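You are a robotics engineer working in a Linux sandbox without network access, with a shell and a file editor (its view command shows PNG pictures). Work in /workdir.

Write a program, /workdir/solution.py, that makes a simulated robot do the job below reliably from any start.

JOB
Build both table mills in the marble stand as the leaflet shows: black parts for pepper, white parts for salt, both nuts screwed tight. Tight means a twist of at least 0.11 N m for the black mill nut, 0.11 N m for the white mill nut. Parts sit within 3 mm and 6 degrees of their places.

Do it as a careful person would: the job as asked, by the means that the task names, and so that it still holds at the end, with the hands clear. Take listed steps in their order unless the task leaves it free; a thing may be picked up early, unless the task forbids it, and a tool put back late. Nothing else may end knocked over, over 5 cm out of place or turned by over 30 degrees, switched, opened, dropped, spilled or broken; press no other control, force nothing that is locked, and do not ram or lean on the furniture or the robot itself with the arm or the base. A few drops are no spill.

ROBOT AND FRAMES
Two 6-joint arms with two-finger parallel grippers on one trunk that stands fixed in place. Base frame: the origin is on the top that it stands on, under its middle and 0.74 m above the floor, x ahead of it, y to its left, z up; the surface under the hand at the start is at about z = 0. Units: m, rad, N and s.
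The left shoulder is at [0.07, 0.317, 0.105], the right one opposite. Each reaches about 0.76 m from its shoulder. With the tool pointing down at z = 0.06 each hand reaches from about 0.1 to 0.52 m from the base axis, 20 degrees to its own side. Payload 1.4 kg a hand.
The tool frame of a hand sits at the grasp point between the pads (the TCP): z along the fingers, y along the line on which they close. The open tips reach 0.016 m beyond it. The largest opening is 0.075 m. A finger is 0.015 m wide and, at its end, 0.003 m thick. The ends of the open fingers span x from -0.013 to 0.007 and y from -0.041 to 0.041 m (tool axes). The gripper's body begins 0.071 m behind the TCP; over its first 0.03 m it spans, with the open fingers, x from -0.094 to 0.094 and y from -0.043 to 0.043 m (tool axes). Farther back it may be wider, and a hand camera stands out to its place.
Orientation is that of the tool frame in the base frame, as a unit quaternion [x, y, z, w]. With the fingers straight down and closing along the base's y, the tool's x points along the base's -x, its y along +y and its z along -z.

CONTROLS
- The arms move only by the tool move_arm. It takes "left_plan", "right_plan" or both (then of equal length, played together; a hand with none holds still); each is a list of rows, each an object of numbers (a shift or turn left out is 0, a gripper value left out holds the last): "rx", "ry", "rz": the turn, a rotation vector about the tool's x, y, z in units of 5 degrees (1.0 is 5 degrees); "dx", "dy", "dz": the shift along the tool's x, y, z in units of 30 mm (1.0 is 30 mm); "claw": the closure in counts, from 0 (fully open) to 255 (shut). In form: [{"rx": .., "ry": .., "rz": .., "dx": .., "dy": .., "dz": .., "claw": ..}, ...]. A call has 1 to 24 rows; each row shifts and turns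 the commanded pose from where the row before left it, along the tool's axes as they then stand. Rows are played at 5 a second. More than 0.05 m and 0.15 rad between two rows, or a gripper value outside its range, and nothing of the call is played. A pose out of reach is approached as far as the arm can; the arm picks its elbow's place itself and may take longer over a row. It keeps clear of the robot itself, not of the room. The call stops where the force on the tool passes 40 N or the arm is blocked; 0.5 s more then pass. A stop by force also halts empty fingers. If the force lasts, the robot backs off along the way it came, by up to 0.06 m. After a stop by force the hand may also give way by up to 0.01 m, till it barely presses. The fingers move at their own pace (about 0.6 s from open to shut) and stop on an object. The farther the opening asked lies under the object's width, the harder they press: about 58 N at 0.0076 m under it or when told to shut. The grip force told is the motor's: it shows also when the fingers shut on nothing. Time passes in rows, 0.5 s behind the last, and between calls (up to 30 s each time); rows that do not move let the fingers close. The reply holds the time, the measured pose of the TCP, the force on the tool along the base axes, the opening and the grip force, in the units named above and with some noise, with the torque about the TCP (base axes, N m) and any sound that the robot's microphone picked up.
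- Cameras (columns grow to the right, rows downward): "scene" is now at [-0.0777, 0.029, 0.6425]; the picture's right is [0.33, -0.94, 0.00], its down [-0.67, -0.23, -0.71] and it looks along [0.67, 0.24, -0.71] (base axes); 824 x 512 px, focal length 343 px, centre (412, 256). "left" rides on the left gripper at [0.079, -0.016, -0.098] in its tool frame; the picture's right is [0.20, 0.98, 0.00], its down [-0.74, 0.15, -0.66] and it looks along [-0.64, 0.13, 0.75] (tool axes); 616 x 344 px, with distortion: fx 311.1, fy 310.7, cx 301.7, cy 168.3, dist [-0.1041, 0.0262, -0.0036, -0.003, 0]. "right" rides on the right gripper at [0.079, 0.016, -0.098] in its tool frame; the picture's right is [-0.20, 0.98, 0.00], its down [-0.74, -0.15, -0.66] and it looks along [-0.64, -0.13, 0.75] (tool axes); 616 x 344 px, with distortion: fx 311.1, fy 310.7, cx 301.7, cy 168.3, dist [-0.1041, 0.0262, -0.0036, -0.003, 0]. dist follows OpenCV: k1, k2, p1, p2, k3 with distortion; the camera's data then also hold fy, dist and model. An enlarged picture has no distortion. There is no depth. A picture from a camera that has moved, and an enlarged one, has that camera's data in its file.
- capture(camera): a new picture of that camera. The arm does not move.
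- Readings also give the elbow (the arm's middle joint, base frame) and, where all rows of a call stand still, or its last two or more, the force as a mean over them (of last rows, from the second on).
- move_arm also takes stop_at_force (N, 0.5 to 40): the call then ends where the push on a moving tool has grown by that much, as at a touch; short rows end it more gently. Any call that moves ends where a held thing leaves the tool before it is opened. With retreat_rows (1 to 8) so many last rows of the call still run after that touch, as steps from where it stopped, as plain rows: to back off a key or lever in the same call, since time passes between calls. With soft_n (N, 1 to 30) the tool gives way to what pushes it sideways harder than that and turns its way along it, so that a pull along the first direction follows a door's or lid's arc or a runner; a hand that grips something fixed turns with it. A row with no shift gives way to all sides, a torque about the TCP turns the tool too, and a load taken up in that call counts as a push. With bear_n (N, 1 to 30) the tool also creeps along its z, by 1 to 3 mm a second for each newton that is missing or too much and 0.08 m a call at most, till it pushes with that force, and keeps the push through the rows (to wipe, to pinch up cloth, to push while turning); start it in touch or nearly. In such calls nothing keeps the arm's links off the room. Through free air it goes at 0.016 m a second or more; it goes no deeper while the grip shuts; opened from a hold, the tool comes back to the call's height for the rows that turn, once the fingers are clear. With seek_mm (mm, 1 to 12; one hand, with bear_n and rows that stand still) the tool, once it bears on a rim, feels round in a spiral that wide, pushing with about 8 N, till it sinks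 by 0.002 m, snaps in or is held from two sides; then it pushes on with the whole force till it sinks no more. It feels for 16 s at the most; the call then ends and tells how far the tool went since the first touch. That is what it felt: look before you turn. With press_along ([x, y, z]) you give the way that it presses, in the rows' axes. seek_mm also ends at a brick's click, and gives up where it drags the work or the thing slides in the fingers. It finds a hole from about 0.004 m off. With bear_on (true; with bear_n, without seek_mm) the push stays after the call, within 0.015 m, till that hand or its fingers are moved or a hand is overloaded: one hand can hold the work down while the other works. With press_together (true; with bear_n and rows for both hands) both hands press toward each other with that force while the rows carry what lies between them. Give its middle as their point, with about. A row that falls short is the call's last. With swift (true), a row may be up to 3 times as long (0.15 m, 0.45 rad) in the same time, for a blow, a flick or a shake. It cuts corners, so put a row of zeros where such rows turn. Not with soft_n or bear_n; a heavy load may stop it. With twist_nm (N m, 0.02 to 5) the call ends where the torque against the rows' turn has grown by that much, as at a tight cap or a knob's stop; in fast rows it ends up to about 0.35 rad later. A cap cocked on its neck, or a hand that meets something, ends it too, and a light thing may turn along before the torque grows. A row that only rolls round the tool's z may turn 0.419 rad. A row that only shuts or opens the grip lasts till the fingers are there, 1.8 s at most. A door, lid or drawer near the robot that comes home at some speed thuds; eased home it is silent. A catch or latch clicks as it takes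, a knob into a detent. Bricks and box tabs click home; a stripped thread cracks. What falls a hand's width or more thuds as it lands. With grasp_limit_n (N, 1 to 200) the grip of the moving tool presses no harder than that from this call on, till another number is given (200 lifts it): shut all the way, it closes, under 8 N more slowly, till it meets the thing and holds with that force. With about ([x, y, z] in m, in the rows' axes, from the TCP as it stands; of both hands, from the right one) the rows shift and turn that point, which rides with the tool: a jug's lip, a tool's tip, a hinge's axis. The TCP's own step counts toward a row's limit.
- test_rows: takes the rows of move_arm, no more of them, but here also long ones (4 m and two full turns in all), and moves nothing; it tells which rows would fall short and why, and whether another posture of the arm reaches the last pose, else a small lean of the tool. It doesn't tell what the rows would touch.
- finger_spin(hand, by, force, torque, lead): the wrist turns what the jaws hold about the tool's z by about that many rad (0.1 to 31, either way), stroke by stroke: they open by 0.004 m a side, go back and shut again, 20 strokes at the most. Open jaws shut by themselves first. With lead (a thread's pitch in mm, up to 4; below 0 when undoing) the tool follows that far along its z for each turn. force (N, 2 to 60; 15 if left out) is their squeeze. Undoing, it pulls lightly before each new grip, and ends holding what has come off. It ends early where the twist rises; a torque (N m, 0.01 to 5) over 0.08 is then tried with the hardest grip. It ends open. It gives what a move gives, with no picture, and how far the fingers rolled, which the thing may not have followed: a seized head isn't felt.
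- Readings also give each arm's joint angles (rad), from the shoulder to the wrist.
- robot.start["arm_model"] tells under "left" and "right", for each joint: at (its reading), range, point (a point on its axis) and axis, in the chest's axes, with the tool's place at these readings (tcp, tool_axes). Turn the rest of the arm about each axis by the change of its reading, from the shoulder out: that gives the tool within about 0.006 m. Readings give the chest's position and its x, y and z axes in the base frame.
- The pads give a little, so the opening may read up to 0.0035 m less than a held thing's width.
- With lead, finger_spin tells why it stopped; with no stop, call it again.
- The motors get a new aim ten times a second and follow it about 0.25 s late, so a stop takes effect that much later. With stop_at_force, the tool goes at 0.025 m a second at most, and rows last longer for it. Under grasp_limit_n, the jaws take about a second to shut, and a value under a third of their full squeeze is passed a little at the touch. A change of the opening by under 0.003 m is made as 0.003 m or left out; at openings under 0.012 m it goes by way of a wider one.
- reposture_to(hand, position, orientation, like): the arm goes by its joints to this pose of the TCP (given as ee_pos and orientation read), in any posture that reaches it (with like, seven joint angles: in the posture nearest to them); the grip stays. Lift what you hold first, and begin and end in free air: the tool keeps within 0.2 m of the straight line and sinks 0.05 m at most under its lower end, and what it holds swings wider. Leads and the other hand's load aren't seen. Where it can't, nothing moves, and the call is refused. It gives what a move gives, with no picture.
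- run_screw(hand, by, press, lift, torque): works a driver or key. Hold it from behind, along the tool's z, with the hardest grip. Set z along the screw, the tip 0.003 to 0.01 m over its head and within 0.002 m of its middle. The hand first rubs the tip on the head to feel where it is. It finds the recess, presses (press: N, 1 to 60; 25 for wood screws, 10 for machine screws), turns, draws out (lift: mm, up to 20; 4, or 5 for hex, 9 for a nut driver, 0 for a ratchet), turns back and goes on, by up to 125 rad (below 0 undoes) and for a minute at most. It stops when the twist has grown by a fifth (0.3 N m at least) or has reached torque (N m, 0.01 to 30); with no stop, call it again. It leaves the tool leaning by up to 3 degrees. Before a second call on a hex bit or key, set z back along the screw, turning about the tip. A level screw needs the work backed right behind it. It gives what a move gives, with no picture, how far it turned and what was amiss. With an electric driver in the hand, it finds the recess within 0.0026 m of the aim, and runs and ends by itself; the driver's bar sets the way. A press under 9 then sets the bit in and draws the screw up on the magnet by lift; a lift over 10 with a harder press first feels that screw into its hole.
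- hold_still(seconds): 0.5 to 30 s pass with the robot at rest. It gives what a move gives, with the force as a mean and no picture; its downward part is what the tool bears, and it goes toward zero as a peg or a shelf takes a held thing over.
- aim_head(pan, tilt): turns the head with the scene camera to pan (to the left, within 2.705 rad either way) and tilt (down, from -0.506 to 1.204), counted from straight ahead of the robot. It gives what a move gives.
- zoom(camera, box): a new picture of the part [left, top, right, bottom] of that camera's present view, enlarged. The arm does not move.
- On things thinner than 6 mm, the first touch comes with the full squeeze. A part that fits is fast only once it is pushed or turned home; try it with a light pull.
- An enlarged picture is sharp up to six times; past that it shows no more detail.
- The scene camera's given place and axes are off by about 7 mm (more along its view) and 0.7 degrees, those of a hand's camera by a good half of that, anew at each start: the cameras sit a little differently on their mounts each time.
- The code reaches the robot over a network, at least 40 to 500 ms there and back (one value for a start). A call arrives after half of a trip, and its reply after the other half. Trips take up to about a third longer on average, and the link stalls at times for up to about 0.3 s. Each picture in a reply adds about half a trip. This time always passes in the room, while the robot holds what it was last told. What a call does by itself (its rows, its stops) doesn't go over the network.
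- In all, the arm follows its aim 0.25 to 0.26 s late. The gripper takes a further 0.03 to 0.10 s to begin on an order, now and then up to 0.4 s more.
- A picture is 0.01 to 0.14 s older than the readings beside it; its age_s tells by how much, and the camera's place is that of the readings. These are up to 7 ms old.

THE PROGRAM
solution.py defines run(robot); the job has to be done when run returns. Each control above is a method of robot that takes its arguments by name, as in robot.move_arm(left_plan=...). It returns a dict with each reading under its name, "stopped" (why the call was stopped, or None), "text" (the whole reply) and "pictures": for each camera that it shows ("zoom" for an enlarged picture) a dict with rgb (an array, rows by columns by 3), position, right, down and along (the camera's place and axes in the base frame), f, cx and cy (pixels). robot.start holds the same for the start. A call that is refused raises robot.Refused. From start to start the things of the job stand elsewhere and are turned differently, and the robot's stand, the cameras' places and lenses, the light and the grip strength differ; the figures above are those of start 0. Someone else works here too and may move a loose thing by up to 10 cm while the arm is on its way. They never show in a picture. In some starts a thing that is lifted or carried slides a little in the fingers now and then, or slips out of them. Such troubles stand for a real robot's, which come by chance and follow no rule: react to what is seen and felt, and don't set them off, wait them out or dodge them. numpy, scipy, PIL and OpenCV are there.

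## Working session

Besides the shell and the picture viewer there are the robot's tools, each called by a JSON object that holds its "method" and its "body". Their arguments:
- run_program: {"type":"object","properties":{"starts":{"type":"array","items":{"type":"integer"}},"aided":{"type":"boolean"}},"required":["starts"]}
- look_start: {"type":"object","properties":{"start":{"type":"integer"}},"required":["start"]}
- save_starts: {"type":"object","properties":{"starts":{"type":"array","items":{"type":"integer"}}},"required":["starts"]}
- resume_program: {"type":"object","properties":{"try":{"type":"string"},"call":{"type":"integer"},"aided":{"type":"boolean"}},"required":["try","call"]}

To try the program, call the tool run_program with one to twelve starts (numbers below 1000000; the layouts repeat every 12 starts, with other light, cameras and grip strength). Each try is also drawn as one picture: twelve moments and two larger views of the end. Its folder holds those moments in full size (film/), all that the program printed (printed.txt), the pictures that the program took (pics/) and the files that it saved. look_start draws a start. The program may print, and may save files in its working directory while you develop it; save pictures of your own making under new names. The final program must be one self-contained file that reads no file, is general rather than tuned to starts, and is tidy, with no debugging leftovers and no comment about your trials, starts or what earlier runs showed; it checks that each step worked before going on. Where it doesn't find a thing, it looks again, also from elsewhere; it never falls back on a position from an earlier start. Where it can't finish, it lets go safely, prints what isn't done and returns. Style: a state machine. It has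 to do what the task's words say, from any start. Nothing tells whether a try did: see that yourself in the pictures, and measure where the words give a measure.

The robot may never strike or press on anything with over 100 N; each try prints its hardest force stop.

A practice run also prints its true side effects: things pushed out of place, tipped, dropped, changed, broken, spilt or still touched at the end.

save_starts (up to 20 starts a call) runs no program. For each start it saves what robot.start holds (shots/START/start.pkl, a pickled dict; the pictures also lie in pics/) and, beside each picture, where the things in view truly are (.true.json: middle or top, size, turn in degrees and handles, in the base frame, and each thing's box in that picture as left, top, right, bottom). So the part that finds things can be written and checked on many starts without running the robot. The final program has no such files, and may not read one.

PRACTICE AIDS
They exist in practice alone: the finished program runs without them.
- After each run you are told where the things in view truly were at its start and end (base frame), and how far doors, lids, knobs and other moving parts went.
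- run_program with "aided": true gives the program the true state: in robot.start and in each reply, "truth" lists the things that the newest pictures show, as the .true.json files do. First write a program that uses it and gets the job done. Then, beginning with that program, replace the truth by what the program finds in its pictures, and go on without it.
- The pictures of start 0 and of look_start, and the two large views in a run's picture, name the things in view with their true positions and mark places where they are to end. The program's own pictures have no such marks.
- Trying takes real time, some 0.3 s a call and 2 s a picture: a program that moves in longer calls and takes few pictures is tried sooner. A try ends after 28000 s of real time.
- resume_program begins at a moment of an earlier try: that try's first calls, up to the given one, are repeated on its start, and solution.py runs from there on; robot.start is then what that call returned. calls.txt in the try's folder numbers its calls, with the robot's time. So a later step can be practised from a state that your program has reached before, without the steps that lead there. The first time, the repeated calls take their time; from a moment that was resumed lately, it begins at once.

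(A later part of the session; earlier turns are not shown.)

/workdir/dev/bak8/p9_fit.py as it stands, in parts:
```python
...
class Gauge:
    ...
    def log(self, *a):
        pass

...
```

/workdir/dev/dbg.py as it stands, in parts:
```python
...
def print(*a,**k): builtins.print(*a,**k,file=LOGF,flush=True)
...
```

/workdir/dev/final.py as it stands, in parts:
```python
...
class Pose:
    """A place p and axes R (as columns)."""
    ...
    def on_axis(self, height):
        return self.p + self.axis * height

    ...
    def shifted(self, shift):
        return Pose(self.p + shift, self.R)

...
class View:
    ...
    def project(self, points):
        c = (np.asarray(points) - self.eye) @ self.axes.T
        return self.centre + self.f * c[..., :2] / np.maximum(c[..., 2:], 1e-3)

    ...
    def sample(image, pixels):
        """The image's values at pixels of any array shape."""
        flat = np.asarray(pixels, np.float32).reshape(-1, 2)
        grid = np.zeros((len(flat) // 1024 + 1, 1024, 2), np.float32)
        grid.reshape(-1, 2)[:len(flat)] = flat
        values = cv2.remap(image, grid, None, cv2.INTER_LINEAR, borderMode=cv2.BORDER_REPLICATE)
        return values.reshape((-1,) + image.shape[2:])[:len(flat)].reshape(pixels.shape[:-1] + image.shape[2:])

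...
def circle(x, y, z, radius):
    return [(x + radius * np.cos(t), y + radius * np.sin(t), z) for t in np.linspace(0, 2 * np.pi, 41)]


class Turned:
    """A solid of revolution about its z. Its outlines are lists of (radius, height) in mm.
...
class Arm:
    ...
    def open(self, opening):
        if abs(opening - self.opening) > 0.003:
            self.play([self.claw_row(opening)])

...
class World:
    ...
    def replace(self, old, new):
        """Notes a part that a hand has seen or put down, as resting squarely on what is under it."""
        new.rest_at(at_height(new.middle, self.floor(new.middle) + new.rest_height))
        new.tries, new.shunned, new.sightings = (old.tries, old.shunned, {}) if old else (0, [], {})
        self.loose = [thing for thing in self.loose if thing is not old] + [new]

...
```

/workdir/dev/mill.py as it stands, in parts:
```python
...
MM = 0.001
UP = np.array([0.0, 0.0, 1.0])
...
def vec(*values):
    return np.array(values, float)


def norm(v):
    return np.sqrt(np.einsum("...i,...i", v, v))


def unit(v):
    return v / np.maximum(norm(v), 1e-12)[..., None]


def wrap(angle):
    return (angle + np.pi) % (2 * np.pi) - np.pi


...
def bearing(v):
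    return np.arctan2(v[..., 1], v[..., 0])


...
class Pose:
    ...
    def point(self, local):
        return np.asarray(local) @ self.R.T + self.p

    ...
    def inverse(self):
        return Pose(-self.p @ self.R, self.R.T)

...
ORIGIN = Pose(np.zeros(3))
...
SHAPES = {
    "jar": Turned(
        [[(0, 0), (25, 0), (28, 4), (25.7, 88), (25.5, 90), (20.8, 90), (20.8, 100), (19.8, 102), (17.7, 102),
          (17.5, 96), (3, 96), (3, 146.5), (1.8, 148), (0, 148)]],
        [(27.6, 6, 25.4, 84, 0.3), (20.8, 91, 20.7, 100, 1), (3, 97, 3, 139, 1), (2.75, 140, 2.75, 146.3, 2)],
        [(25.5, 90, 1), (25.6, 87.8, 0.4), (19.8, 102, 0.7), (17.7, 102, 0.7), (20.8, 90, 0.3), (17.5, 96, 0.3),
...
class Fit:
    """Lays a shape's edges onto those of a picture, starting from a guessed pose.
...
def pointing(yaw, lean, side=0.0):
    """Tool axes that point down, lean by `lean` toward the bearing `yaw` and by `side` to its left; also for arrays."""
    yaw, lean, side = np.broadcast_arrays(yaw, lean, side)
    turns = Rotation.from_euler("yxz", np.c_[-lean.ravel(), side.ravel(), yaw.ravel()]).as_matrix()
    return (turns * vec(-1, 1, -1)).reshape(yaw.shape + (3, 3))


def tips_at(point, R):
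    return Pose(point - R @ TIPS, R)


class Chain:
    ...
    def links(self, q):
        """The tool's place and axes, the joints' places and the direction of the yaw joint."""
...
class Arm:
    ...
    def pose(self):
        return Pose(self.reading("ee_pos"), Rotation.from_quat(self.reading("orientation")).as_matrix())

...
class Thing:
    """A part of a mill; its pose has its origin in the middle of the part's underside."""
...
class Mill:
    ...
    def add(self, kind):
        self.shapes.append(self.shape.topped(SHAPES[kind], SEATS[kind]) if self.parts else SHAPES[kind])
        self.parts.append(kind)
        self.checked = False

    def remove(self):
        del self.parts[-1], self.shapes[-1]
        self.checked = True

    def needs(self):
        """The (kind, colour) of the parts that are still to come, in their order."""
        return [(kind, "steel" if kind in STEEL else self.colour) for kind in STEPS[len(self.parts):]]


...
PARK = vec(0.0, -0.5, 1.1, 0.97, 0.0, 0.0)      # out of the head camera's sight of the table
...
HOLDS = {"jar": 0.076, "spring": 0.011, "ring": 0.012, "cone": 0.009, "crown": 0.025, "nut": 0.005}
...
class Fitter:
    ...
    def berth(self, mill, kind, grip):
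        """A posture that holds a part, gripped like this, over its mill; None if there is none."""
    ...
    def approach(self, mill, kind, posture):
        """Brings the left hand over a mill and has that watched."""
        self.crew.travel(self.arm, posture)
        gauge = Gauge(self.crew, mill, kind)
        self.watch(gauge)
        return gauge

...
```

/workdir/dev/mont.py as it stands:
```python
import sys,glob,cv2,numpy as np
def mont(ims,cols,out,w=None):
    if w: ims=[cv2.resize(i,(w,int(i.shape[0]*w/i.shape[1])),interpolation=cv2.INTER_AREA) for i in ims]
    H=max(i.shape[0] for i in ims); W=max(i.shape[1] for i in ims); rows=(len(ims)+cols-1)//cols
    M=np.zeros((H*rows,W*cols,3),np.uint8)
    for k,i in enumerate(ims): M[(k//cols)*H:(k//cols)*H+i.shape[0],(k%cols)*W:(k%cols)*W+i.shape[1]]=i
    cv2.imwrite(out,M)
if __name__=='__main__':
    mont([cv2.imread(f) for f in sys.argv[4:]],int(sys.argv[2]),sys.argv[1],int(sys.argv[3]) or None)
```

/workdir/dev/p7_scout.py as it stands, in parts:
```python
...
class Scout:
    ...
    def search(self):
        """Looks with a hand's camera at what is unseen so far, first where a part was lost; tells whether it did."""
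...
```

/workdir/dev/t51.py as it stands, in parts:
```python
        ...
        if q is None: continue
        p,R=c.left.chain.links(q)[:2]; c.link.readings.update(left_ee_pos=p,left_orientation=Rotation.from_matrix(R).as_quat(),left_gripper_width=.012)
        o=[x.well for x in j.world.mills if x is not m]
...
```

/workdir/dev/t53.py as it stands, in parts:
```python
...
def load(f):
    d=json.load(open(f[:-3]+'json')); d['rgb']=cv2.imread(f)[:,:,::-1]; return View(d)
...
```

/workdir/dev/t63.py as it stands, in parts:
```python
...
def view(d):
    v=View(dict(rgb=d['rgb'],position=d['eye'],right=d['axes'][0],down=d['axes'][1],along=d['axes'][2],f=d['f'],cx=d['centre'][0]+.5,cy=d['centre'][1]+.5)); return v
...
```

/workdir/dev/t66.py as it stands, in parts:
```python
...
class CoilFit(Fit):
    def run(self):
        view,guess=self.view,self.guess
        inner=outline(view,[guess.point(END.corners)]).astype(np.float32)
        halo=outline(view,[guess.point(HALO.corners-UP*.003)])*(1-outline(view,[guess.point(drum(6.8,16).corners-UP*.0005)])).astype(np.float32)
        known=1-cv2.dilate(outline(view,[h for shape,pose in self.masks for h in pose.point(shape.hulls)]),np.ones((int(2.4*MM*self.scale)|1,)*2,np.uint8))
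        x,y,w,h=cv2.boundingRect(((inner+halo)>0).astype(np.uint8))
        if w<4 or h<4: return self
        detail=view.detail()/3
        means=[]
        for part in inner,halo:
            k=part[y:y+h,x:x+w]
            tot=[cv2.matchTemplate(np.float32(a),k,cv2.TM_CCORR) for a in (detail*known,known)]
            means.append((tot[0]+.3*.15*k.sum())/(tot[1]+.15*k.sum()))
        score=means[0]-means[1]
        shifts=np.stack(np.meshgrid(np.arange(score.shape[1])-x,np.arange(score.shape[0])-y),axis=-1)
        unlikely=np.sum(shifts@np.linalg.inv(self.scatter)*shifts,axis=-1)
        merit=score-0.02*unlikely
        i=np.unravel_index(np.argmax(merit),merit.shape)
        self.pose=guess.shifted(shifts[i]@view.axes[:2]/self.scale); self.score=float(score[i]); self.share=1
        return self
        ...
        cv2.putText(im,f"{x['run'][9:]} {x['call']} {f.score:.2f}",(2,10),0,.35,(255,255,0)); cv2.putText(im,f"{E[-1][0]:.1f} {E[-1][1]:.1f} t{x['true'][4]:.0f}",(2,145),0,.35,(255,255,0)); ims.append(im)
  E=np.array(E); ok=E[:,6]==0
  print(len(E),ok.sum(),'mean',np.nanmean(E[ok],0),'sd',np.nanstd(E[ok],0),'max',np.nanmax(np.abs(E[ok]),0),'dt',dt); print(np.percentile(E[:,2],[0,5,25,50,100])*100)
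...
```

View /tmp/a.png

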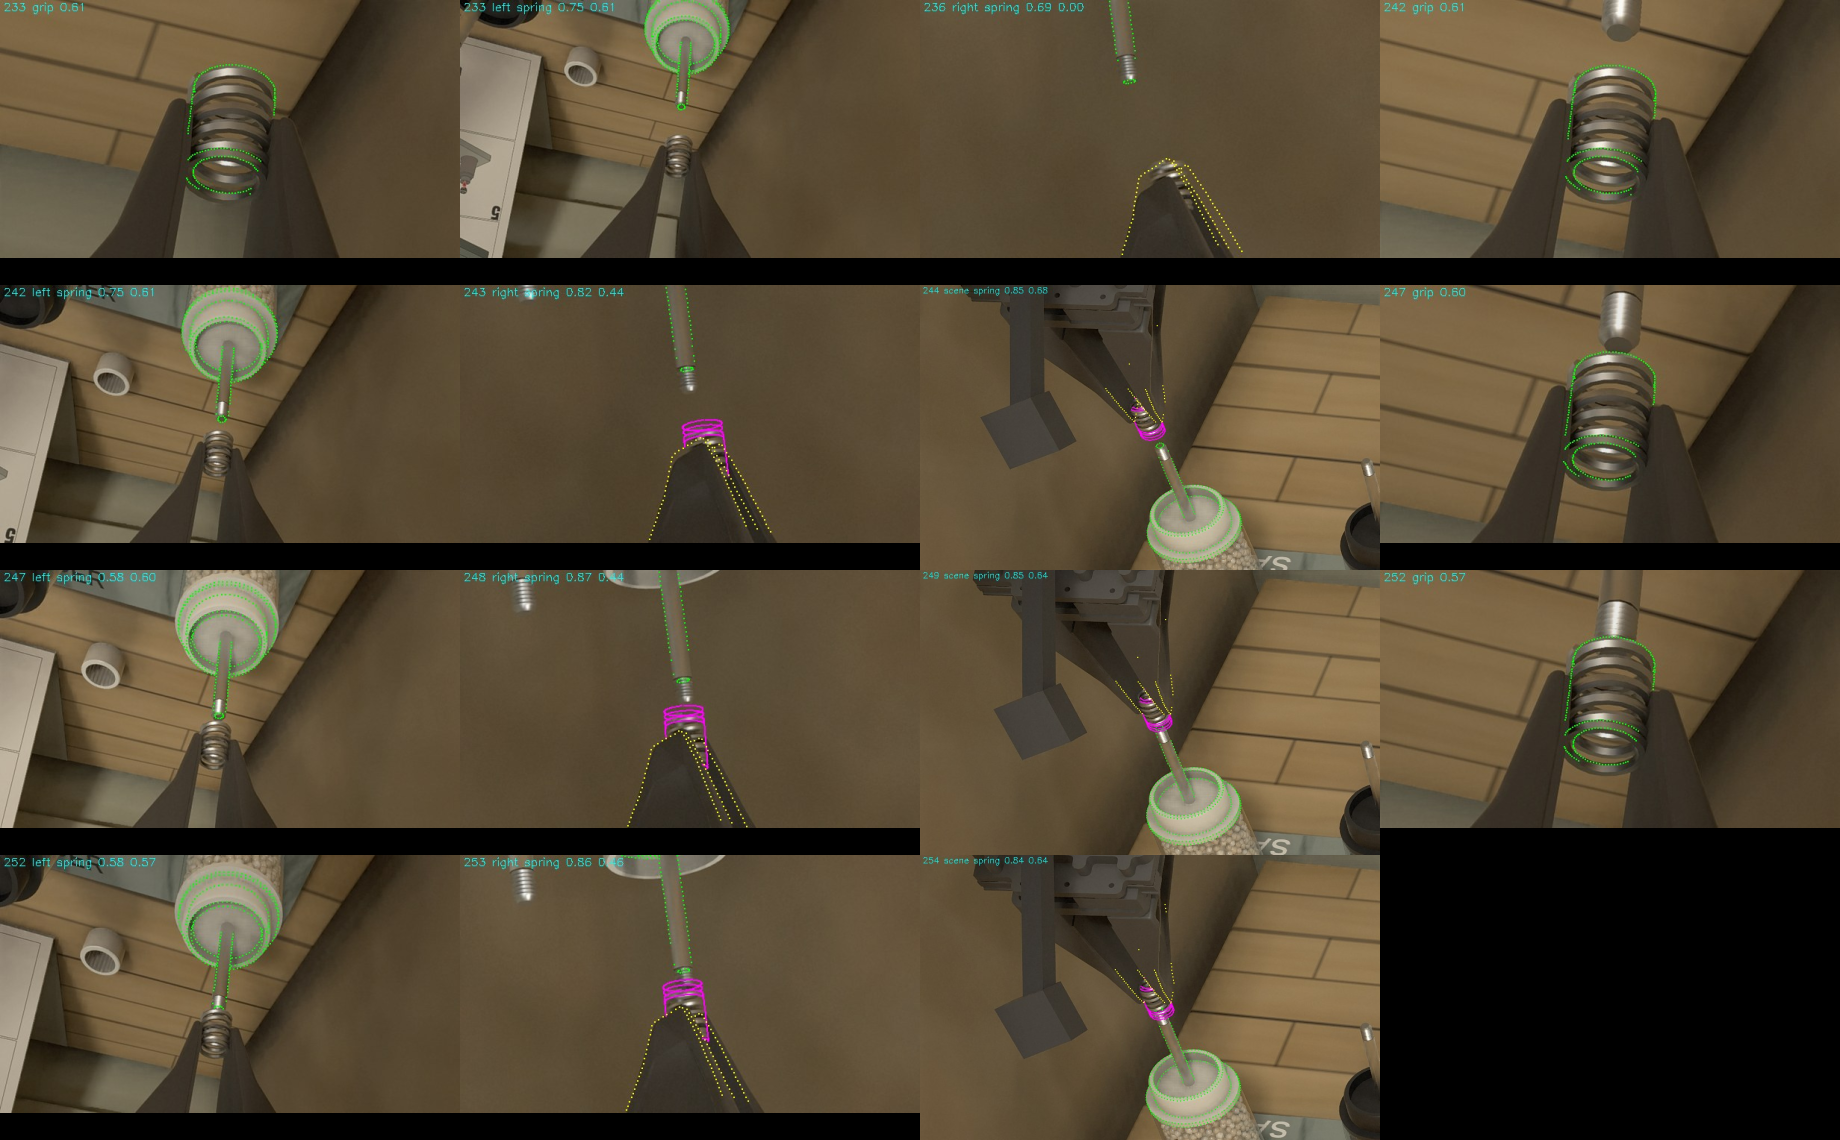

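```bash
cd /workdir/dev; grep -n "rise" bak*/p9_fit.py | grep -i "guess\|vec" | head; cat > t67.py <<'E'
import glob,re,numpy as np,sys,collections
np.set_printoptions(precision=1,suppress=True,linewidth=200)
N=collections.Counter();B=collections.defaultdict(list)
for f in sorted(sum((glob.glob(f'/workdir/runs/{k}_*/log.txt') for k in sys.argv[1:]),[])):
    kind=None
    for l in open(f):
        m=re.search(r'\] PICK \w+ \w+ (\w+)',l)
        if m: kind=m.group(1)
        m=re.match(r'\s+(\d+) G \[([^\]]*)\] (\S+) true \[([^\]]*)\] (.*)',l)
        if m and ' e[' in l and kind!='jar':
            t=np.array(m.group(4).split(),float)
            if t[4]>0: continue
            for k,v,a,b in re.findall(r'([rs])\[([^\]]*)\]([\d.]+)/([\d.]+)',m.group(5)):
                e=np.array(v.split(),float)-t[:3]; N[kind,k]+=1
                if k=='r' and (abs(e[0])>2.5 or abs(e[2])>3.2) or k=='s' and np.abs(e).max()>3.5: B[kind,k,f.split('/')[-2]].append(f"{m.group(1)}{e}{a}/{b}".replace('[ ','[').replace('  ',' '))
print(dict(N))
for k,v in B.items(): print(*k,len(v),' '.join(v[:4]))
E
python t67.py 034 036 037 038 039 040 041
```

```text
bak10/p9_fit.py:69:            guesses = [(self.seen[camera], vec(0.002, 0.002, rise), 0.004) for rise in (0.0004, 0.003)]
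bak11/p9_fit.py:77:            guesses = [(self.seen[camera], vec(0.002, 0.002, rise), 0.004) for rise in (0.0004, 0.003)]
bak6/p9_fit.py:69:            guesses = [(self.seen[camera], vec(0.002, 0.002, rise), 0.004) for rise in (0.0004, 0.003)]
bak7/p9_fit.py:69:            guesses = [(self.seen[camera], vec(0.002, 0.002, rise), 0.004) for rise in (0.0004, 0.003)]
bak8/p9_fit.py:69:            guesses = [(self.seen[camera], vec(0.002, 0.002, rise), 0.004) for rise in (0.0004, 0.003)]
bak9/p9_fit.py:69:            guesses = [(self.seen[camera], vec(0.002, 0.002, rise), 0.004) for rise in (0.0004, 0.003)]
{('spring', 'r'): 297, ('ring', 'r'): 482, ('cone', 'r'): 265, ('crown', 'r'): 352, ('nut', 'r'): 250, ('spring', 's'): 17, ('crown', 's'): 8, (None, 'r'): 13}
spring r 034_start42 3 244[0.3 0.3 8.4]0.82/0.44 249[0.9 0.2 8.9]0.87/0.44 254[0.7 1.2 7.5]0.86/0.46
spring s 034_start42 2 274[3.6 1.4 -1.7]0.85/0.63 279[3.7 1.4 -0.9]0.87/0.60
nut r 034_start42 1 771[-3.4 -1.9 0.5]0.66/0.72
spring r 036_start39 4 239[-0.1 2.3 -6. ]0.88/0.71 243[-0.7 2. -7.1]0.78/0.73 247[-0.1 1.7 -8.1]0.86/0.74 279[-0.7 0.9 -7.2]0.78/0.52
ring r 036_start50 1 697[ 0.2 -2. -11.2]0.78/0.57
spring r 039_start61 2 312[-4.6 -1.4 -1.2]0.61/0.54 316[2.6 -0.2 -0.2]0.80/0.50
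crown r 039_start63 1 929[0.2 -0. -5.8]0.60/0.44
spring r 039_start66 8 258[3.4 -0.1 1.5]0.80/0.63 262[3.5 -0.5 1. ]0.78/0.49 266[3.3 0.4 1.2]0.70/0.41 270[2.6 -0.4 -5.8]0.73/0.43
nut r 039_start71 1 851[-2.7 -2.6 -0.2]0.72/0.77
None r 040_start66 6 374[-0.3 -1.4 -7.8]0.76/0.41 378[0.2 -0.8 -7.1]0.76/0.37 382[1.3 -0.6 -7.8]0.60/0.41 394[0.7 0. -8.4]0.81/0.42
```

```bash
cd /workdir/dev; cat t61.py; cat first.py | head -60; sed -n 1,100p p6_plan.py; sed -n 138,159p p6_plan.py
```

```text
"""how marginal is each part's grasp, per layout"""
import pickle,glob,sys,copy,numpy as np,mill
from mill import *
from first import first
np.set_printoptions(precision=3,suppress=True,linewidth=170)
RUNS={0:'036_start48',1:'036_start49',2:'036_start50',3:'036_start39',4:'039_start64',5:'034_start41',6:'036_start54',7:'034_start43',8:'036_start56',9:'036_start57',10:'036_start58',11:'036_start47'}
ROOM={5:'046_start113',7:'046_start115'}
rng=np.random.default_rng(0)
for L in map(int,sys.argv[1:]):
    r=RUNS[L]; S=sorted(glob.glob(f'/workdir/runs/{r}/snap/*.pkl'),key=lambda f:int(f.split('/')[-1][:-4]))
    j=pickle.load(open(S[0],'rb')); w=j.world; w.room=find_room(first(ROOM.get(L,r))[1])
    print('L',L,'lack',less(w.wanted(),w.loose),flush=True)
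    for kind in STEPS:
        for m in sorted(w.mills,key=lambda m:-m.well[1]):
            T=[t for t in w.loose if t.label==m.needs()[0]]
            if T:
                t=T[0]; p0=t.pose; out=[]
                for k in range(3):
                    t.pose=p0.shifted(rng.normal(0,.004,3)*(1,1,0)*(k>0))
                    G=[(c,g,cr) for a in j.crew.arms for h in holds_on(t) for cr in (False,True) for c,g in j.picker.grasps(a,t,m,h,cr)]
                    if not G: out.append((99,'NONE')); continue
                    c,g,cr=min(G,key=lambda o:o[0])
                    out.append((c,f"{c:.1f} {g.arm.name[0]}{'C' if cr else ''} lean{np.arccos(-g.pose.axis[2]):.2f} n{len(G)}"))
                if max(o[0] for o in out)>1.3 and any(' r ' not in o[1] or o[0]>2.6 for o in out): print('   ',t,p0.p[:2],' | '.join(o[1] for o in out),flush=True)
                w.loose.remove(t)
            m.add(kind)
"""first survey of any try, from its pictures"""
import glob,json,os,cv2,numpy as np,mill
from mill import *
from pics import picfiles
class FakeLink:
    def __init__(o,run,n=12):
        o.P=picfiles(run); o.n=n
    def call(o,control,**a):
        if control=='aim_head': return {}
        f=o.P[o.n]; o.n+=1
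        d=json.load(open(f[:-3]+'json')); d['rgb']=cv2.imread(f)[...,::-1].copy()
        return {'pictures':{'zoom':d,'scene':d}}
def first(run):
    h=HeadCamera(FakeLink(run)); return h,TopView(h,3)
def runs():
    return [os.path.basename(r) for k in ('036','039','042','046') for r in sorted(glob.glob(f'/workdir/runs/{k}_start*'),key=lambda r:int(r.split('start')[1]))]


# ---------------------------------------------------------------------------------- planning

PARK = vec(0.0, -0.5, 1.1, 0.97, 0.0, 0.0)      # out of the head camera's sight of the table
TURNS = np.arange(-np.pi, np.pi, np.pi / 18)


def filling(shape):
    """Small balls (x, y, z, radius) just under a part's skin."""
    return np.array([(*point, 3) for r, low, high in shape.drums
                     for z in np.linspace(low + 3, high - 3, int((high - low) / 25) + 2)
                     for point in circle(0, 0, z, r - 3)[:40:5 if r > 7 else 40]]) * MM


class Planner:
    """Judges an arm's postures against solids, and finds ways among them."""

    MARGIN = 0.012

    def __init__(self, arm, solids, opening, chance):
        self.arm, self.chain, self.solids, self.chance = arm, arm.chain, solids, chance
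        self.carried = self.chain.hand_balls(opening)
        self.carried[:, 3] += np.minimum(0.06 * norm(self.carried[:, :3] - TIPS), 0.01)
        if arm.load:
            load = filling(arm.load.shape)
            self.carried = np.vstack([self.carried, np.c_[arm.grip.point(load[:, :3]), load[:, 3]]])

    def room(self, q):
        """For each posture, the least gap to a solid or to the arm itself, and the lowest point's height."""
        centres, radii = self.chain.balls(q, self.carried)
        hand, shoulder = slice(len(self.carried) + 2), centres[..., -1:, :]
        off, upper_arm = centres[..., hand, :] - shoulder, unit(centres[..., -2:-1, :] - shoulder)
        along = np.clip(np.sum(off * upper_arm, axis=-1), 0, Chain.UPPER)
        own = np.minimum(norm(off) - 0.045, norm(off - along[..., None] * upper_arm) - 0.03) - radii[hand]
        gaps = np.minimum(clearance(self.solids, centres[..., :-2, :], radii[:-2]), own.min(axis=-1))
        return gaps, (centres[..., 2] - radii).min(axis=-1)

    def judge(self, p, R, floor=0.0):
        """Takes rows of tool poses. Gives their postures and, by row, the least slack and room."""
        q, slack = self.chain.solve(p, np.broadcast_to(R, p.shape + (3,)))
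        slack = slack.min(axis=1)
        room = np.full(len(p), -1.0)
        if (slack > 0.04).any():
            gaps, lowest = self.room(q[slack > 0.04])
            room[slack > 0.04] = np.where(lowest.min(axis=1) > floor - 0.004, gaps.min(axis=1), -1.0)
        return q, slack, room

    @staticmethod
    def discomfort(slack, room):
        tight = np.maximum(vec(0.03, 0.012, 0.002) - room[:, None], 0) @ vec(12, 70, 300)
        return tight + 3 * np.maximum(0.25 - slack, 0)

    def hiding(self, postures, points, eye):
        """For each posture, the share of these points that the arm hides from the eye."""
        centres, radii = self.chain.balls(postures, self.carried)
        return np.array([Balls.cover(row, radii, points, eye).mean() for row in centres])

    def near(self, q):
        """Postures above and behind this one."""
        p, R = self.chain.links(q)[:2]
        shifts = np.array([way * length for way in (UP, -R[:, 2]) for length in (0.03, 0.07, 0.12)])
        moved, slack = self.chain.solve(p + shifts, np.broadcast_to(R, (len(shifts), 3, 3)))
        raised = [q + vec(0, -back, fold, 0, 0, 0) for back in (0.2, 0.45, 0.8) for fold in (0.0, 0.6 * back)]
        return list(moved[slack > 0]) + raised + [vec(q[0], -0.3, 1.3, 1.2, 0, 0)]

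    def passable(self, a, b, ends, margin):
        """Whether the even move from a to b keeps the margin; near the `ends` of the way, less will do."""
        count = int(max(norm(self.chain.links(a)[0] - self.chain.links(b)[0]) / 0.01, np.abs(b - a).max() / 0.03)) + 2
        q = np.linspace(a, b, count)
        p, out = self.chain.links(q)[0], self.chain.outreach(q)
        needed = np.min([gap - 0.002 + 0.25 * norm(p - place) for place, gap in ends], axis=0)
        steady = out.min() > min(0.04, self.chain.outreach(self.arm.posture) - 0.002)
        return steady and np.all(np.minimum(*self.room(q)) > np.minimum(needed, margin))

    def route(self, goal):
        """The shortest free way from the arm's posture to this one, over a growing set of stops."""
        stops = [self.arm.posture, goal]
        ends = [(self.chain.links(q)[0], min(gaps[0] for gaps in self.room(q[None]))) for q in stops]
        stops += [np.clip(q, Chain.LOW + 0.05, Chain.HIGH - 0.05) for end in stops for q in self.near(end)]
        for margin in self.MARGIN * vec(1.5, 1.0, 0.7, 0.4):
            q = np.array(stops)
            q = q[(np.minimum(*self.room(q)) > margin / 2) | (np.arange(len(q)) < 2)]
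            p = self.chain.links(q)[0]
            lengths, free = cdist(p, p) + 0.1 * cdist(q, q) + 0.03, set()
            while (before := shortest_path(lengths, indices=1, return_predecessors=True)[1])[0] >= 0:
                way = [0]
                while way[-1] != 1:
                    way.append(before[way[-1]])
                for i, j in zip(way, way[1:]):
                    if (i, j) not in free and not self.passable(q[i], q[j], ends, margin):
                        lengths[i, j] = lengths[j, i] = 0.0
                        break
                    free.add((i, j))
                else:
                    return q[way]
            more = q[self.chance.integers(len(q), size=16)] + self.chance.normal(0, 0.25, (16, 6))
            stops += list(np.clip(more, Chain.LOW + 0.05, Chain.HIGH - 0.05))
        raise Trouble(f"there is no free way for the {self.arm.name} arm")


    def travel(self, arm, posture):
        arm.sweep(self.planner(arm).route(posture))
        goal = Pose(*arm.chain.links(posture)[:2])
        if norm(arm.pose.p - goal.p) > 0.03:
            raise Trouble(f"the {arm.name} arm did not get to where it was sent")
        arm.check_load()

    def park(self, arm):
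        if np.abs(arm.posture - PARK).max() > 0.15:
            self.travel(arm, PARK)

    def wake(self):
        """Parks both arms, by a way that only draws them up and in, and trues all cameras."""
        for arm in self.arms:
            start = arm.posture
            raised = start - vec(0, 0.5, 0, 0, 0, 0)
            arm.sweep([start, raised, np.r_[PARK[0], raised[1:]]])
            arm.camera.true_up()
            arm.sweep([arm.posture, PARK])
            arm.camera.true_up()
        self.head = HeadCamera(self.link)
```

```bash
cd /workdir/dev; cat > t68.py <<'E'
"""vantages per layout: separation of the neighbour's shaft in the side view"""
import pickle,glob,sys,copy,numpy as np,mill
from mill import *
np.set_printoptions(precision=2,suppress=True,linewidth=170)
RUNS={0:'036_start48',1:'036_start49',2:'036_start50',3:'036_start39',4:'039_start64',5:'034_start41',6:'036_start54',7:'034_start43',8:'036_start56',9:'036_start57',10:'036_start58',11:'036_start47'}
for L in range(12):
    S=sorted(glob.glob(f'/workdir/runs/{RUNS[L]}/snap/*.pkl'),key=lambda f:int(f.split('/')[-1][:-4]))
    j=pickle.load(open(S[0],'rb')); w=j.world; c=j.crew
    for m in w.mills:
        t=next((t for t in w.loose if t.label==m.needs()[0]),None)
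        if t: w.loose.remove(t)
        m.add('jar')
    def put(arm,q):
        p,R=arm.chain.links(q)[:2]; c.link.readings[arm.name+'_ee_pos']=p; c.link.readings[arm.name+'_orientation']=Rotation.from_matrix(R).as_quat()
    c.travel=put; c.right.open=lambda o:None; c.left.reaches=lambda p:True; c.link.readings['left_gripper_width']=.012
    out=[]
    for m in sorted(w.mills,key=lambda m:-m.well[1]):
      for k in range(3):
        put(c.right,PARK)
        grip=tips_at(UP*HOLDS['spring'],pointing(0.,.35)).inverse(); c.left.load=Thing('spring','steel',ORIGIN); c.left.grip=grip
        g=j.fitter.approach(m,'spring',j.fitter.berth(m,'spring',grip))
        if not g.vantages: out.append('none'); continue
        eye=g.vantages[0]; o=next(o for o in w.mills if o is not m); s=m.well+UP*.14-eye; le=m.well-c.left.pose.point(c.left.camera.place)
        out.append(f"{wrap(bearing(o.well-eye)-bearing(s))*norm(s)*1e3:.0f}mm/b{np.degrees(bearing(s)):.0f}/l{np.degrees(bearing(le)):.0f}/d{norm(s):.2f}/e{np.degrees(np.arcsin(-unit(s)[2])):.0f}")
    a,b=sorted(w.mills,key=lambda m:-m.well[1]); print(L,f'{np.degrees(bearing(a.well-b.well)):.0f}',*out,flush=True)
E
python t68.py
```

```text
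0 94 -50mm/b77/l14/d0.30/e8 -57mm/b74/l19/d0.30/e8 -60mm/b73/l16/d0.30/e8 30mm/b71/l-6/d0.25/e8 41mm/b63/l-7/d0.25/e8 39mm/b64/l-4/d0.25/e8
1 92 -65mm/b67/l34/d0.36/e8 -48mm/b74/l28/d0.36/e8 -51mm/b73/l36/d0.36/e8 28mm/b71/l14/d0.25/e8 25mm/b73/l13/d0.25/e8 24mm/b74/l16/d0.25/e8
2 88 -56mm/b67/l34/d0.36/e8 -62mm/b64/l38/d0.36/e8 -65mm/b63/l36/d0.36/e8 38mm/b61/l24/d0.30/e8 35mm/b63/l23/d0.30/e8 32mm/b64/l16/d0.25/e8
3 91 -67mm/b67/l14/d0.30/e8 -48mm/b74/l19/d0.30/e8 -52mm/b73/l16/d0.30/e8 39mm/b61/l-6/d0.25/e8 36mm/b63/l-6/d0.25/e8 35mm/b64/l-4/d0.25/e8
4 89 -67mm/b67/l14/d0.30/e17 -73mm/b64/l8/d0.30/e17 -50mm/b73/l16/d0.30/e17 37mm/b61/l-6/d0.25/e8 34mm/b63/l-7/d0.25/e8 33mm/b64/l-4/d0.25/e8
5 87 -62mm/b67/l14/d0.30/e17 46mm/b104/l19/d0.36/e8 -72mm/b63/l16/d0.30/e17 34mm/b61/l-6/d0.25/e8 32mm/b63/l-6/d0.25/e8 31mm/b64/l-14/d0.25/e8
6 92 -70mm/b67/l14/d0.30/e8 -52mm/b74/l8/d0.30/e8 -55mm/b73/l16/d0.30/e8 41mm/b61/l-6/d0.25/e8 38mm/b63/l-7/d0.25/e8 37mm/b64/l-4/d0.25/e8
7 94 -54mm/b76/l-6/d0.30/e16 -68mm/b74/l-11/d0.30/e25 -71mm/b72/l-4/d0.30/e25 43mm/b61/l-26/d0.25/e8 41mm/b63/l-27/d0.25/e8 40mm/b64/l-24/d0.25/e8
8 58 72mm/b87/l4/d0.36/e8 67mm/b84/l9/d0.36/e8 64mm/b83/l6/d0.36/e8 -44mm/b91/l-6/d0.25/e8 -46mm/b93/l-6/d0.25/e8 -47mm/b94/l-4/d0.25/e8
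9 93 -50mm/b77/l14/d0.30/e17 -57mm/b74/l9/d0.30/e17 -60mm/b73/l16/d0.30/e17 42mm/b61/l-6/d0.25/e8 39mm/b63/l-7/d0.25/e8 38mm/b64/l-4/d0.25/e8
10 91 -67mm/b67/l14/d0.30/e8 -49mm/b74/l19/d0.30/e8 -52mm/b73/l16/d0.30/e8 39mm/b61/l4/d0.25/e8 37mm/b63/l3/d0.25/e8 35mm/b64/l-4/d0.25/e8
11 80 -67mm/b57/l24/d0.30/e8 -48mm/b64/l18/d0.30/e8 -51mm/b63/l16/d0.30/e8 26mm/b61/l4/d0.25/e8 23mm/b63/l3/d0.25/e8 38mm/b54/l6/d0.30/e17
```

```bash
cd /workdir/dev; cat > t69.py <<'E'
import pickle,numpy as np,re
from t63 import *
for x in pickle.load(open('/tmp/springs.pkl','rb')):
    if x['first'] and 'right' in x['files']:
        d=pickle.load(open(x['files']['right'],'rb')); L=pickle.load(open(x['files']['left'],'rb'))
        b=Pose(*d['poses'][0][2:]); s=b.on_axis(.14)-d['eye']; le=Pose(*L['poses'][0][2:]).p-L['eye']
        J=[o for o in d['truth'] if 'jar' in o['name']]
        print(x['run'],x['call'],f"b{np.degrees(bearing(s)):.0f} l{np.degrees(bearing(le)):.0f} d{norm(s):.2f}",d['eye'].round(3),b.p.round(3),[(o['centre'][:2]) for o in J])
E
python t69.py; ls -la --time-style=full-iso bak*/p6_plan.py p6_plan.py; diff bak10/p6_plan.py p6_plan.py | head -40
```

```text
034_start37 267 b69 l22 d0.30 [0.208 0.169 0.198] [0.298 0.46  0.039] [[0.318, 0.44], [0.323, 0.329]]
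034_start37 342 b88 l5 d0.25 [0.309 0.078 0.186] [0.305 0.339 0.034] [[0.318, 0.44], [0.323, 0.329]]
034_start40 231 b77 l-1 d0.30 [0.27  0.051 0.239] [0.335 0.344 0.034] [[0.348, 0.323], [0.346, 0.212]]
034_start40 330 b81 l-13 d0.25 [ 0.298 -0.031  0.185] [0.336 0.227 0.033] [[0.348, 0.323], [0.346, 0.212]]
034_start41 187 b68 l16 d0.30 [0.189 0.064 0.244] [0.283 0.331 0.011] [[0.302, 0.327], [0.295, 0.217]]
034_start41 245 b81 l-9 d0.25 [ 0.248 -0.026  0.19 ] [0.275 0.22  0.016] [[0.301, 0.328], [0.295, 0.217]]
034_start42 226 b73 l12 d0.31 [0.292 0.052 0.197] [0.383 0.357 0.037] [[0.39, 0.227], [0.387, 0.336]]
034_start42 324 b81 l-5 d0.26 [ 0.347 -0.02   0.191] [0.389 0.245 0.03 ] [[0.39, 0.227], [0.387, 0.336]]
034_start43 244 b73 l-10 d0.31 [ 0.214 -0.057  0.193] [0.301 0.252 0.049] [[0.302, 0.22], [0.309, 0.111]]
034_start43 296 b61 l-20 d0.26 [ 0.179 -0.094  0.184] [0.305 0.146 0.047] [[0.302, 0.22], [0.309, 0.111]]
034_start44 170 b80 l6 d0.30 [0.395 0.012 0.192] [0.451 0.31  0.022] [[0.448, 0.301], [0.391, 0.207]]
034_start44 308 b76 l-8 d0.25 [ 0.329 -0.035  0.181] [0.393 0.215 0.02 ] [[0.448, 0.301], [0.391, 0.207]]
034_start45 164 b79 l8 d0.30 [0.27  0.053 0.243] [0.329 0.349 0.031] [[0.336, 0.327], [0.341, 0.217]]
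034_start45 212 b92 l-12 d0.25 [ 0.342 -0.027  0.19 ] [0.338 0.233 0.028] [[0.336, 0.327], [0.341, 0.217]]
034_start46 158 b66 l24 d0.30 [0.272 0.084 0.196] [0.378 0.35  0.003] [[0.388, 0.356], [0.389, 0.246]]
034_start46 205 b85 l-1 d0.24 [0.37  0.002 0.186] [0.376 0.239 0.011] [[0.388, 0.356], [0.389, 0.246]]
-rw-r--r-- 1 agent agent 8119 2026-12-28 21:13:58.834471672 +0000 bak10/p6_plan.py
-rw-r--r-- 1 agent agent 8146 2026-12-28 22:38:07.155670610 +0000 bak11/p6_plan.py
-rw-r--r-- 1 agent agent 8228 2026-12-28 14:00:15.293261458 +0000 bak6/p6_plan.py
-rw-r--r-- 1 agent agent 8228 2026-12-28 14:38:32.233687706 +0000 bak7/p6_plan.py
-rw-r--r-- 1 agent agent 8188 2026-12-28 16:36:25.271219823 +0000 bak8/p6_plan.py
-rw-r--r-- 1 agent agent 8119 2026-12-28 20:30:30.304286667 +0000 bak9/p6_plan.py
-rw-r--r-- 1 agent agent 8394 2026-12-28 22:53:24.422786630 +0000 p6_plan.py
1a2
> 
50c51,52
<         return 3 * np.maximum(0.25 - slack, 0) + np.maximum(vec(0.03, 0.012, 0.002) - room[:, None], 0) @ vec(12, 70, 300)
---
>         tight = np.maximum(vec(0.03, 0.012, 0.002) - room[:, None], 0) @ vec(12, 70, 300)
>         return tight + 3 * np.maximum(0.25 - slack, 0)
71c73,74
<         return out.min() > min(0.04, self.chain.outreach(self.arm.posture) - 0.002) and np.all(np.minimum(*self.room(q)) > np.minimum(needed, margin))
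---
>         steady = out.min() > min(0.04, self.chain.outreach(self.arm.posture) - 0.002)
>         return steady and np.all(np.minimum(*self.room(q)) > np.minimum(needed, margin))
98c101
<     def vantage(self, points, screens, leans, partner, shunned):
---
>     def vantage(self, points, screens, lookalikes, leans, partner, shunned):
101c104,105
<         It looks across, and keeps clear of, the sight of an eye at `partner`, and stays away from the `shunned` places.
---
>         It is out of line with the places of `lookalikes`. It looks across, and keeps clear of, the sight of an eye at
>         `partner`, and stays away from the `shunned` places.
112,116c116,122
<         q, across = q[good, 0], unit((points.mean(axis=0) - partner) * vec(1, 1, 0))
<         hidden = [np.any([shape.hides(pose, eyes[good], point) for shape, pose in screens], axis=0) for point in points]
<         cost = 4 * np.mean(hidden, axis=0) + 3 * self.hiding(q, points, partner) + 2 * (sight[good] @ across) ** 2
<         cost += 2.5 * distance[good] + 10 * (0.04 - room[good]) + np.maximum(0.3 - slack[good], 0)
<         cost += sum(2 * np.exp(-(norm(eyes[good] - eye) / 0.08) ** 2) for eye in shunned)
---
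>         q, slack, room, sight, eyes, distance = (array[good] for array in (q[:, 0], slack, room, sight, eyes, distance))
>         across = unit((points.mean(axis=0) - partner) * vec(1, 1, 0))
>         cost = 4 * np.mean([any_hides(screens, eyes, point) for point in points], axis=0)
>         cost += 3 * self.hiding(q, points, partner) + 2 * (sight @ across) ** 2
>         cost += 2.5 * distance + 10 * (0.04 - room) + np.maximum(0.3 - slack, 0)
>         cost += sum(2 * np.exp(-(wrap(bearing(place - eyes) - bearing(sight)) / 0.08) ** 2) for place in lookalikes)
>         cost += sum(2 * np.exp(-(norm(eyes - eye) / 0.08) ** 2) for eye in shunned)
130c136,137
<         return Planner(arm, self.world.solids(without) + [other.body()], arm.opening if opening is None else opening, self.chance)
---
>         solids = self.world.solids(without) + [other.body()]
>         return Planner(arm, solids, arm.opening if opening is None else opening, self.chance)
```

```bash
cd /workdir/dev; cat > t70.py <<'E'
import pickle,numpy as np,glob,os
from t63 import *
from mont import mont
ims=[]
for x in pickle.load(open('/tmp/springs.pkl','rb')):
    if x['first'] and 'right' in x['files']:
        d=pickle.load(open(x['files']['right'],'rb')); v=view(d); b=Pose(*d['poses'][0][2:])
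        ac=unit(np.cross(b.axis,v.eye-b.p)); u,h=np.meshgrid(np.arange(-6,6,.06),np.arange(153,132,-.06))
        im=v.sample(v.rgb,v.project(b.p+u[...,None]*ac*MM+h[...,None]*b.axis*MM))
        im=(255*(im[:,:,::-1]/255.)**(1/1.4)).astype(np.uint8).copy()
        for r,z in((3,135),(3,139),(2.75,141),(2.75,146),(1.9,148)):
            for s in(-1,1): cv2.circle(im,(int((6+s*r)/.06),int((153-z)/.06)),2,(0,255,0),-1)
        ims.append(im)
mont(ims,8,'/tmp/a.png',None)
E
python t70.py
```

```text
(no output)
```

View /tmp/a.png

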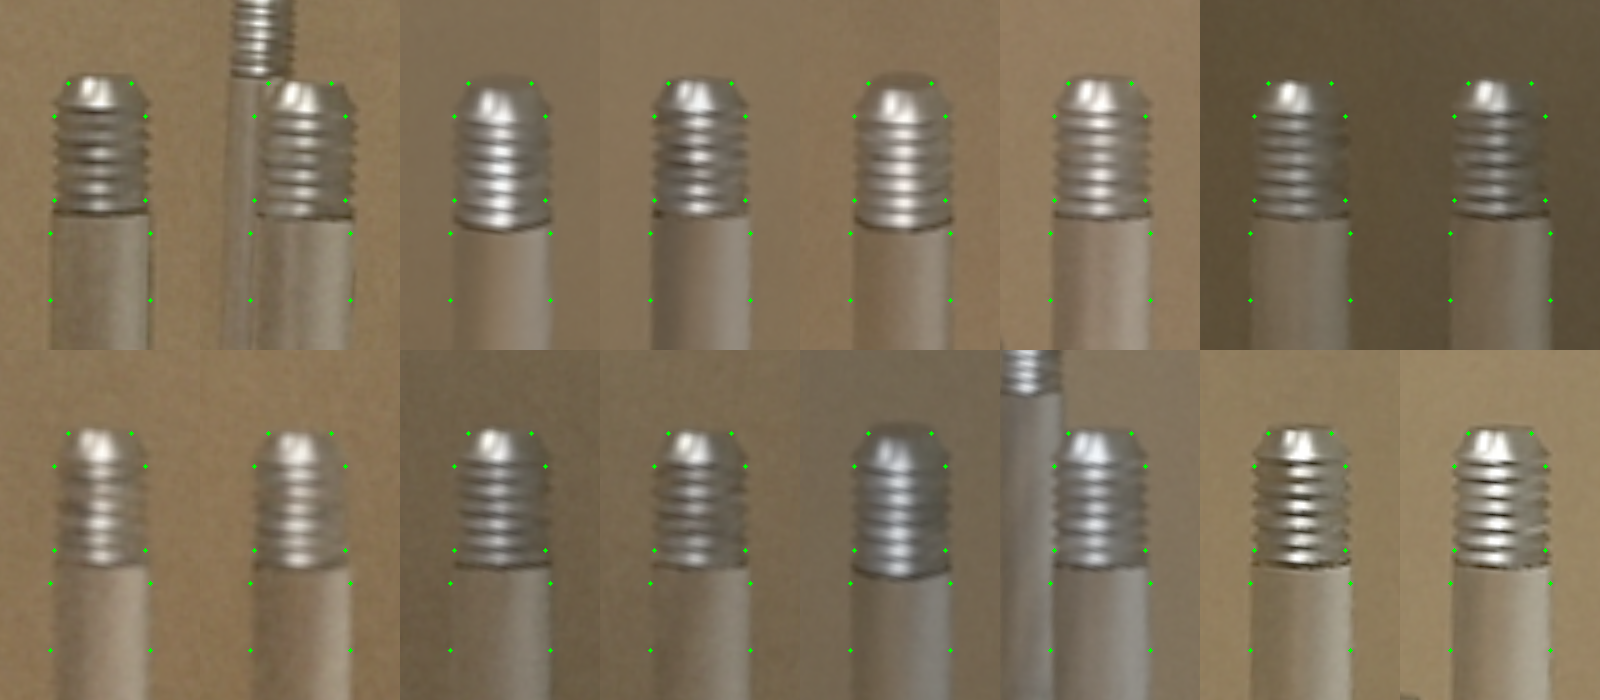

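```bash
cd /workdir/dev; cat > t71.py <<'E'
import pickle,numpy as np,glob,os,collections
from mill import *
D=collections.defaultdict(list)
for run in sorted(glob.glob('/workdir/runs/03[347]_*')):
    for f in sorted(glob.glob(run+'/ov/*.pkl'),key=lambda f:int(f.split('_')[-1][:-4])):
        d=pickle.load(open(f,'rb')); k=d['txt'].split()
        if k[0] in('right','scene') and len(k)>3:
            g,_,p,_=d['poses'][0]; e=(p-g)*1e3; D[k[0],k[1]].append(e[2])
            if abs(e[2])>1.2: print(run.split('/')[-1],os.path.basename(f),d['txt'],e.round(1))
for k,v in D.items(): print(k,len(v),np.percentile(np.abs(v),[50,90,99,100]).round(1))
E
python t71.py
```

```text
034_start40 0911_393.pkl right nut 0.87 0.73 [-1.7  0.8  1.4]
034_start41 0655_306.pkl right nut 0.79 0.87 [3.8 1.4 1.4]
034_start41 0825_363.pkl right nut 0.58 0.71 [ 2.4 -2.2  2.5]
034_start41 0829_365.pkl right nut 0.83 0.72 [-0.7  3.9 -2.3]
034_start42 0243_70.pkl right spring 0.82 0.44 [-0.3 -0.6 -7.3]
034_start42 0258_82.pkl right spring 0.83 0.44 [0.8 1.5 6.6]
034_start43 0713_310.pkl right crown 0.96 0.79 [0.1 0.3 2.3]
034_start43 0717_312.pkl right crown 0.74 0.75 [-0.6 -1.8 -2.1]
034_start45 0753_334.pkl right nut 0.80 0.77 [-1.2  2.5  1.4]
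034_start45 0965_399.pkl right nut 0.75 0.77 [-1.7  0.2  1.3]
034_start46 0481_215.pkl right crown 0.73 0.78 [ 0.9 -0.1  1.4]
037_start57 1185_70.pkl right nut 0.79 0.80 [-0.   2.3  1.4]
('right', 'cone') 148 [0.1 0.2 0.3 0.5]
('right', 'jar') 108 [0.  0.1 0.2 0.2]
('scene', 'jar') 109 [0.  0.1 0.1 0.1]
('right', 'spring') 135 [0.  0.3 4.6 7.3]
('right', 'ring') 122 [0.1 0.2 0.4 0.5]
('right', 'crown') 152 [0.1 0.2 1.8 2.3]
('right', 'nut') 130 [0.1 1.  2.1 2.5]
('scene', 'spring') 12 [0. 0. 0. 0.]
```

```bash
cd /workdir/dev; cat > t72.py <<'E'
import pickle,numpy as np,glob,os,collections
from t63 import *
J=SHAPES['jar']
V={'old':J,'rim2':Turned(J.section,J.walls,J.rims+[(3.05,140.2,2)],J.drums),'rim1.5,w1.5':Turned(J.section,J.walls[:3]+[(2.75,140.8,2.75,146.3,1.5)],J.rims+[(3.05,140.2,1.5)],J.drums)}
R=collections.defaultdict(list)
for x in pickle.load(open('/tmp/springs.pkl','rb')):
    if 'right' in x['files'] and x['true'][2]>150:
        d=pickle.load(open(x['files']['right'],'rb')); v=view(d); b=Pose(*d['poses'][0][2:])
        if x['run']=='034_start42' and 244<=x['call']<=254: b=b.shifted(UP*.0073)
        for k,S in V.items():
            f=Fit(v,S,b,vec(.002,.002,.0004),.004,(),(.02,.16)).run(); g=Fit(v,S,b.shifted(-UP*.0075),vec(.002,.002,.0004),.004,(),(.02,.16)).run()
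            R[k].append([f.score,f.score-g.score,(f.pose.p-b.p)[2]*1e3,(f.pose.on_axis(.148)-b.on_axis(.148))@unit(np.cross(UP,b.p-v.eye))*1e3])
for k,r in R.items(): r=np.array(r); print(k,len(r),'score',np.percentile(r[:,0],[0,10,50]).round(2),'lead',np.percentile(r[:,1],[0,5,10,25,50]).round(2),'dz',r[:,2].mean().round(2),r[:,2].std().round(2),'dx',r[:,3].std().round(2))
E
python t72.py
```

```text
old 57 score [0.61 0.76 0.87] lead [-0.19 -0.1  -0.09  0.01  0.04] dz 0.01 0.03 dx 0.02
rim2 57 score [0.65 0.72 0.81] lead [0.02 0.05 0.12 0.22 0.24] dz 0.01 0.06 dx 0.03
rim1.5,w1.5 57 score [0.67 0.73 0.82] lead [-0.    0.07  0.08  0.2   0.22] dz 0.0 0.05 dx 0.03
```

```bash
cd /workdir/dev; sed -i 's/^END=drum(6.0,4.5); HALO=.*/import os; HD,EH,HW,PW=map(float,os.environ.get("P","7 4.5 9 .02").split()); END=drum(6.0,EH); HALO=drum(HW,HD+2.5)/; s/HALO.corners-UP\*.003/HALO.corners-UP*HD*MM/; s/score-0.02\*unlikely/score-PW*unlikely/' t66.py; sed -i 's/ok=E\[:,6\]==0/ok=(E[:,6]==0)\&~(np.abs(E[:,4])>5); print("outliers",((np.abs(E[ok,0])>2)|(np.abs(E[ok,1]-.7)>2.5)).sum())/' t66.py; for P in "3 4.5 9 .02" "7 4.5 9 .02" "7 3.5 9 .02" "10 3.5 9 .02" "7 3.5 10 .01"; do echo $P; P="$P" python t66.py right; done; P="7 3.5 9 .02" python t66.py scene
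```

```text
3 4.5 9 .02
outliers 4
118 114 mean [ -0.2   0.8   0.5  -0.2   0.9 150.1   0. ] sd [ 0.8  1.1  0.1  0.6  0.4 14.9  0. ] max [  4.1   7.6   0.8   2.3   2.6 182.    0. ] dt 0.02904820442199707
[20.5 32.5 38.7 49.7 77.9]
7 4.5 9 .02
outliers 6
118 114 mean [ -0.1   0.9   0.5  -0.2   0.9 150.1   0. ] sd [ 0.9  1.5  0.1  0.6  0.4 14.9  0. ] max [  4.9   7.6   0.8   2.3   2.6 182.    0. ] dt 0.04131650924682617
[24.5 31.8 38.9 50.8 78.3]
7 3.5 9 .02
outliers 6
118 114 mean [ -0.1   1.    0.5  -0.2   0.9 150.1   0. ] sd [ 0.8  1.6  0.1  0.6  0.4 14.9  0. ] max [  5.    8.2   0.8   2.3   2.6 182.    0. ] dt 0.024158716201782227
[28.1 32.7 39.  51.8 77.8]
10 3.5 9 .02
outliers 9
118 114 mean [ -0.1   1.2   0.5  -0.2   0.9 150.1   0. ] sd [ 0.9  1.6  0.1  0.6  0.4 14.9  0. ] max [  5.4   7.8   0.8   2.3   2.6 182.    0. ] dt 0.030521631240844727
[25.9 31.8 39.2 50.8 78. ]
7 3.5 10 .01
outliers 9
118 114 mean [ -0.1   1.2   0.5  -0.2   0.9 150.1   0. ] sd [ 1.   1.7  0.1  0.6  0.4 14.9  0. ] max [  6.4   8.1   0.8   2.3   2.6 182.    0. ] dt 0.02637934684753418
[28.7 33.3 39.8 52.8 78.1]
outliers 3
11 11 mean [  0.7   0.6   0.5  -0.5   1.2 147.    0. ] sd [ 1.2  2.   0.1  0.4  0.4 12.1  0. ] max [  3.1   4.3   0.7   1.2   1.9 177.    0. ] dt 0.03486156463623047
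[34.3 34.6 36.8 38.3 69. ]
```

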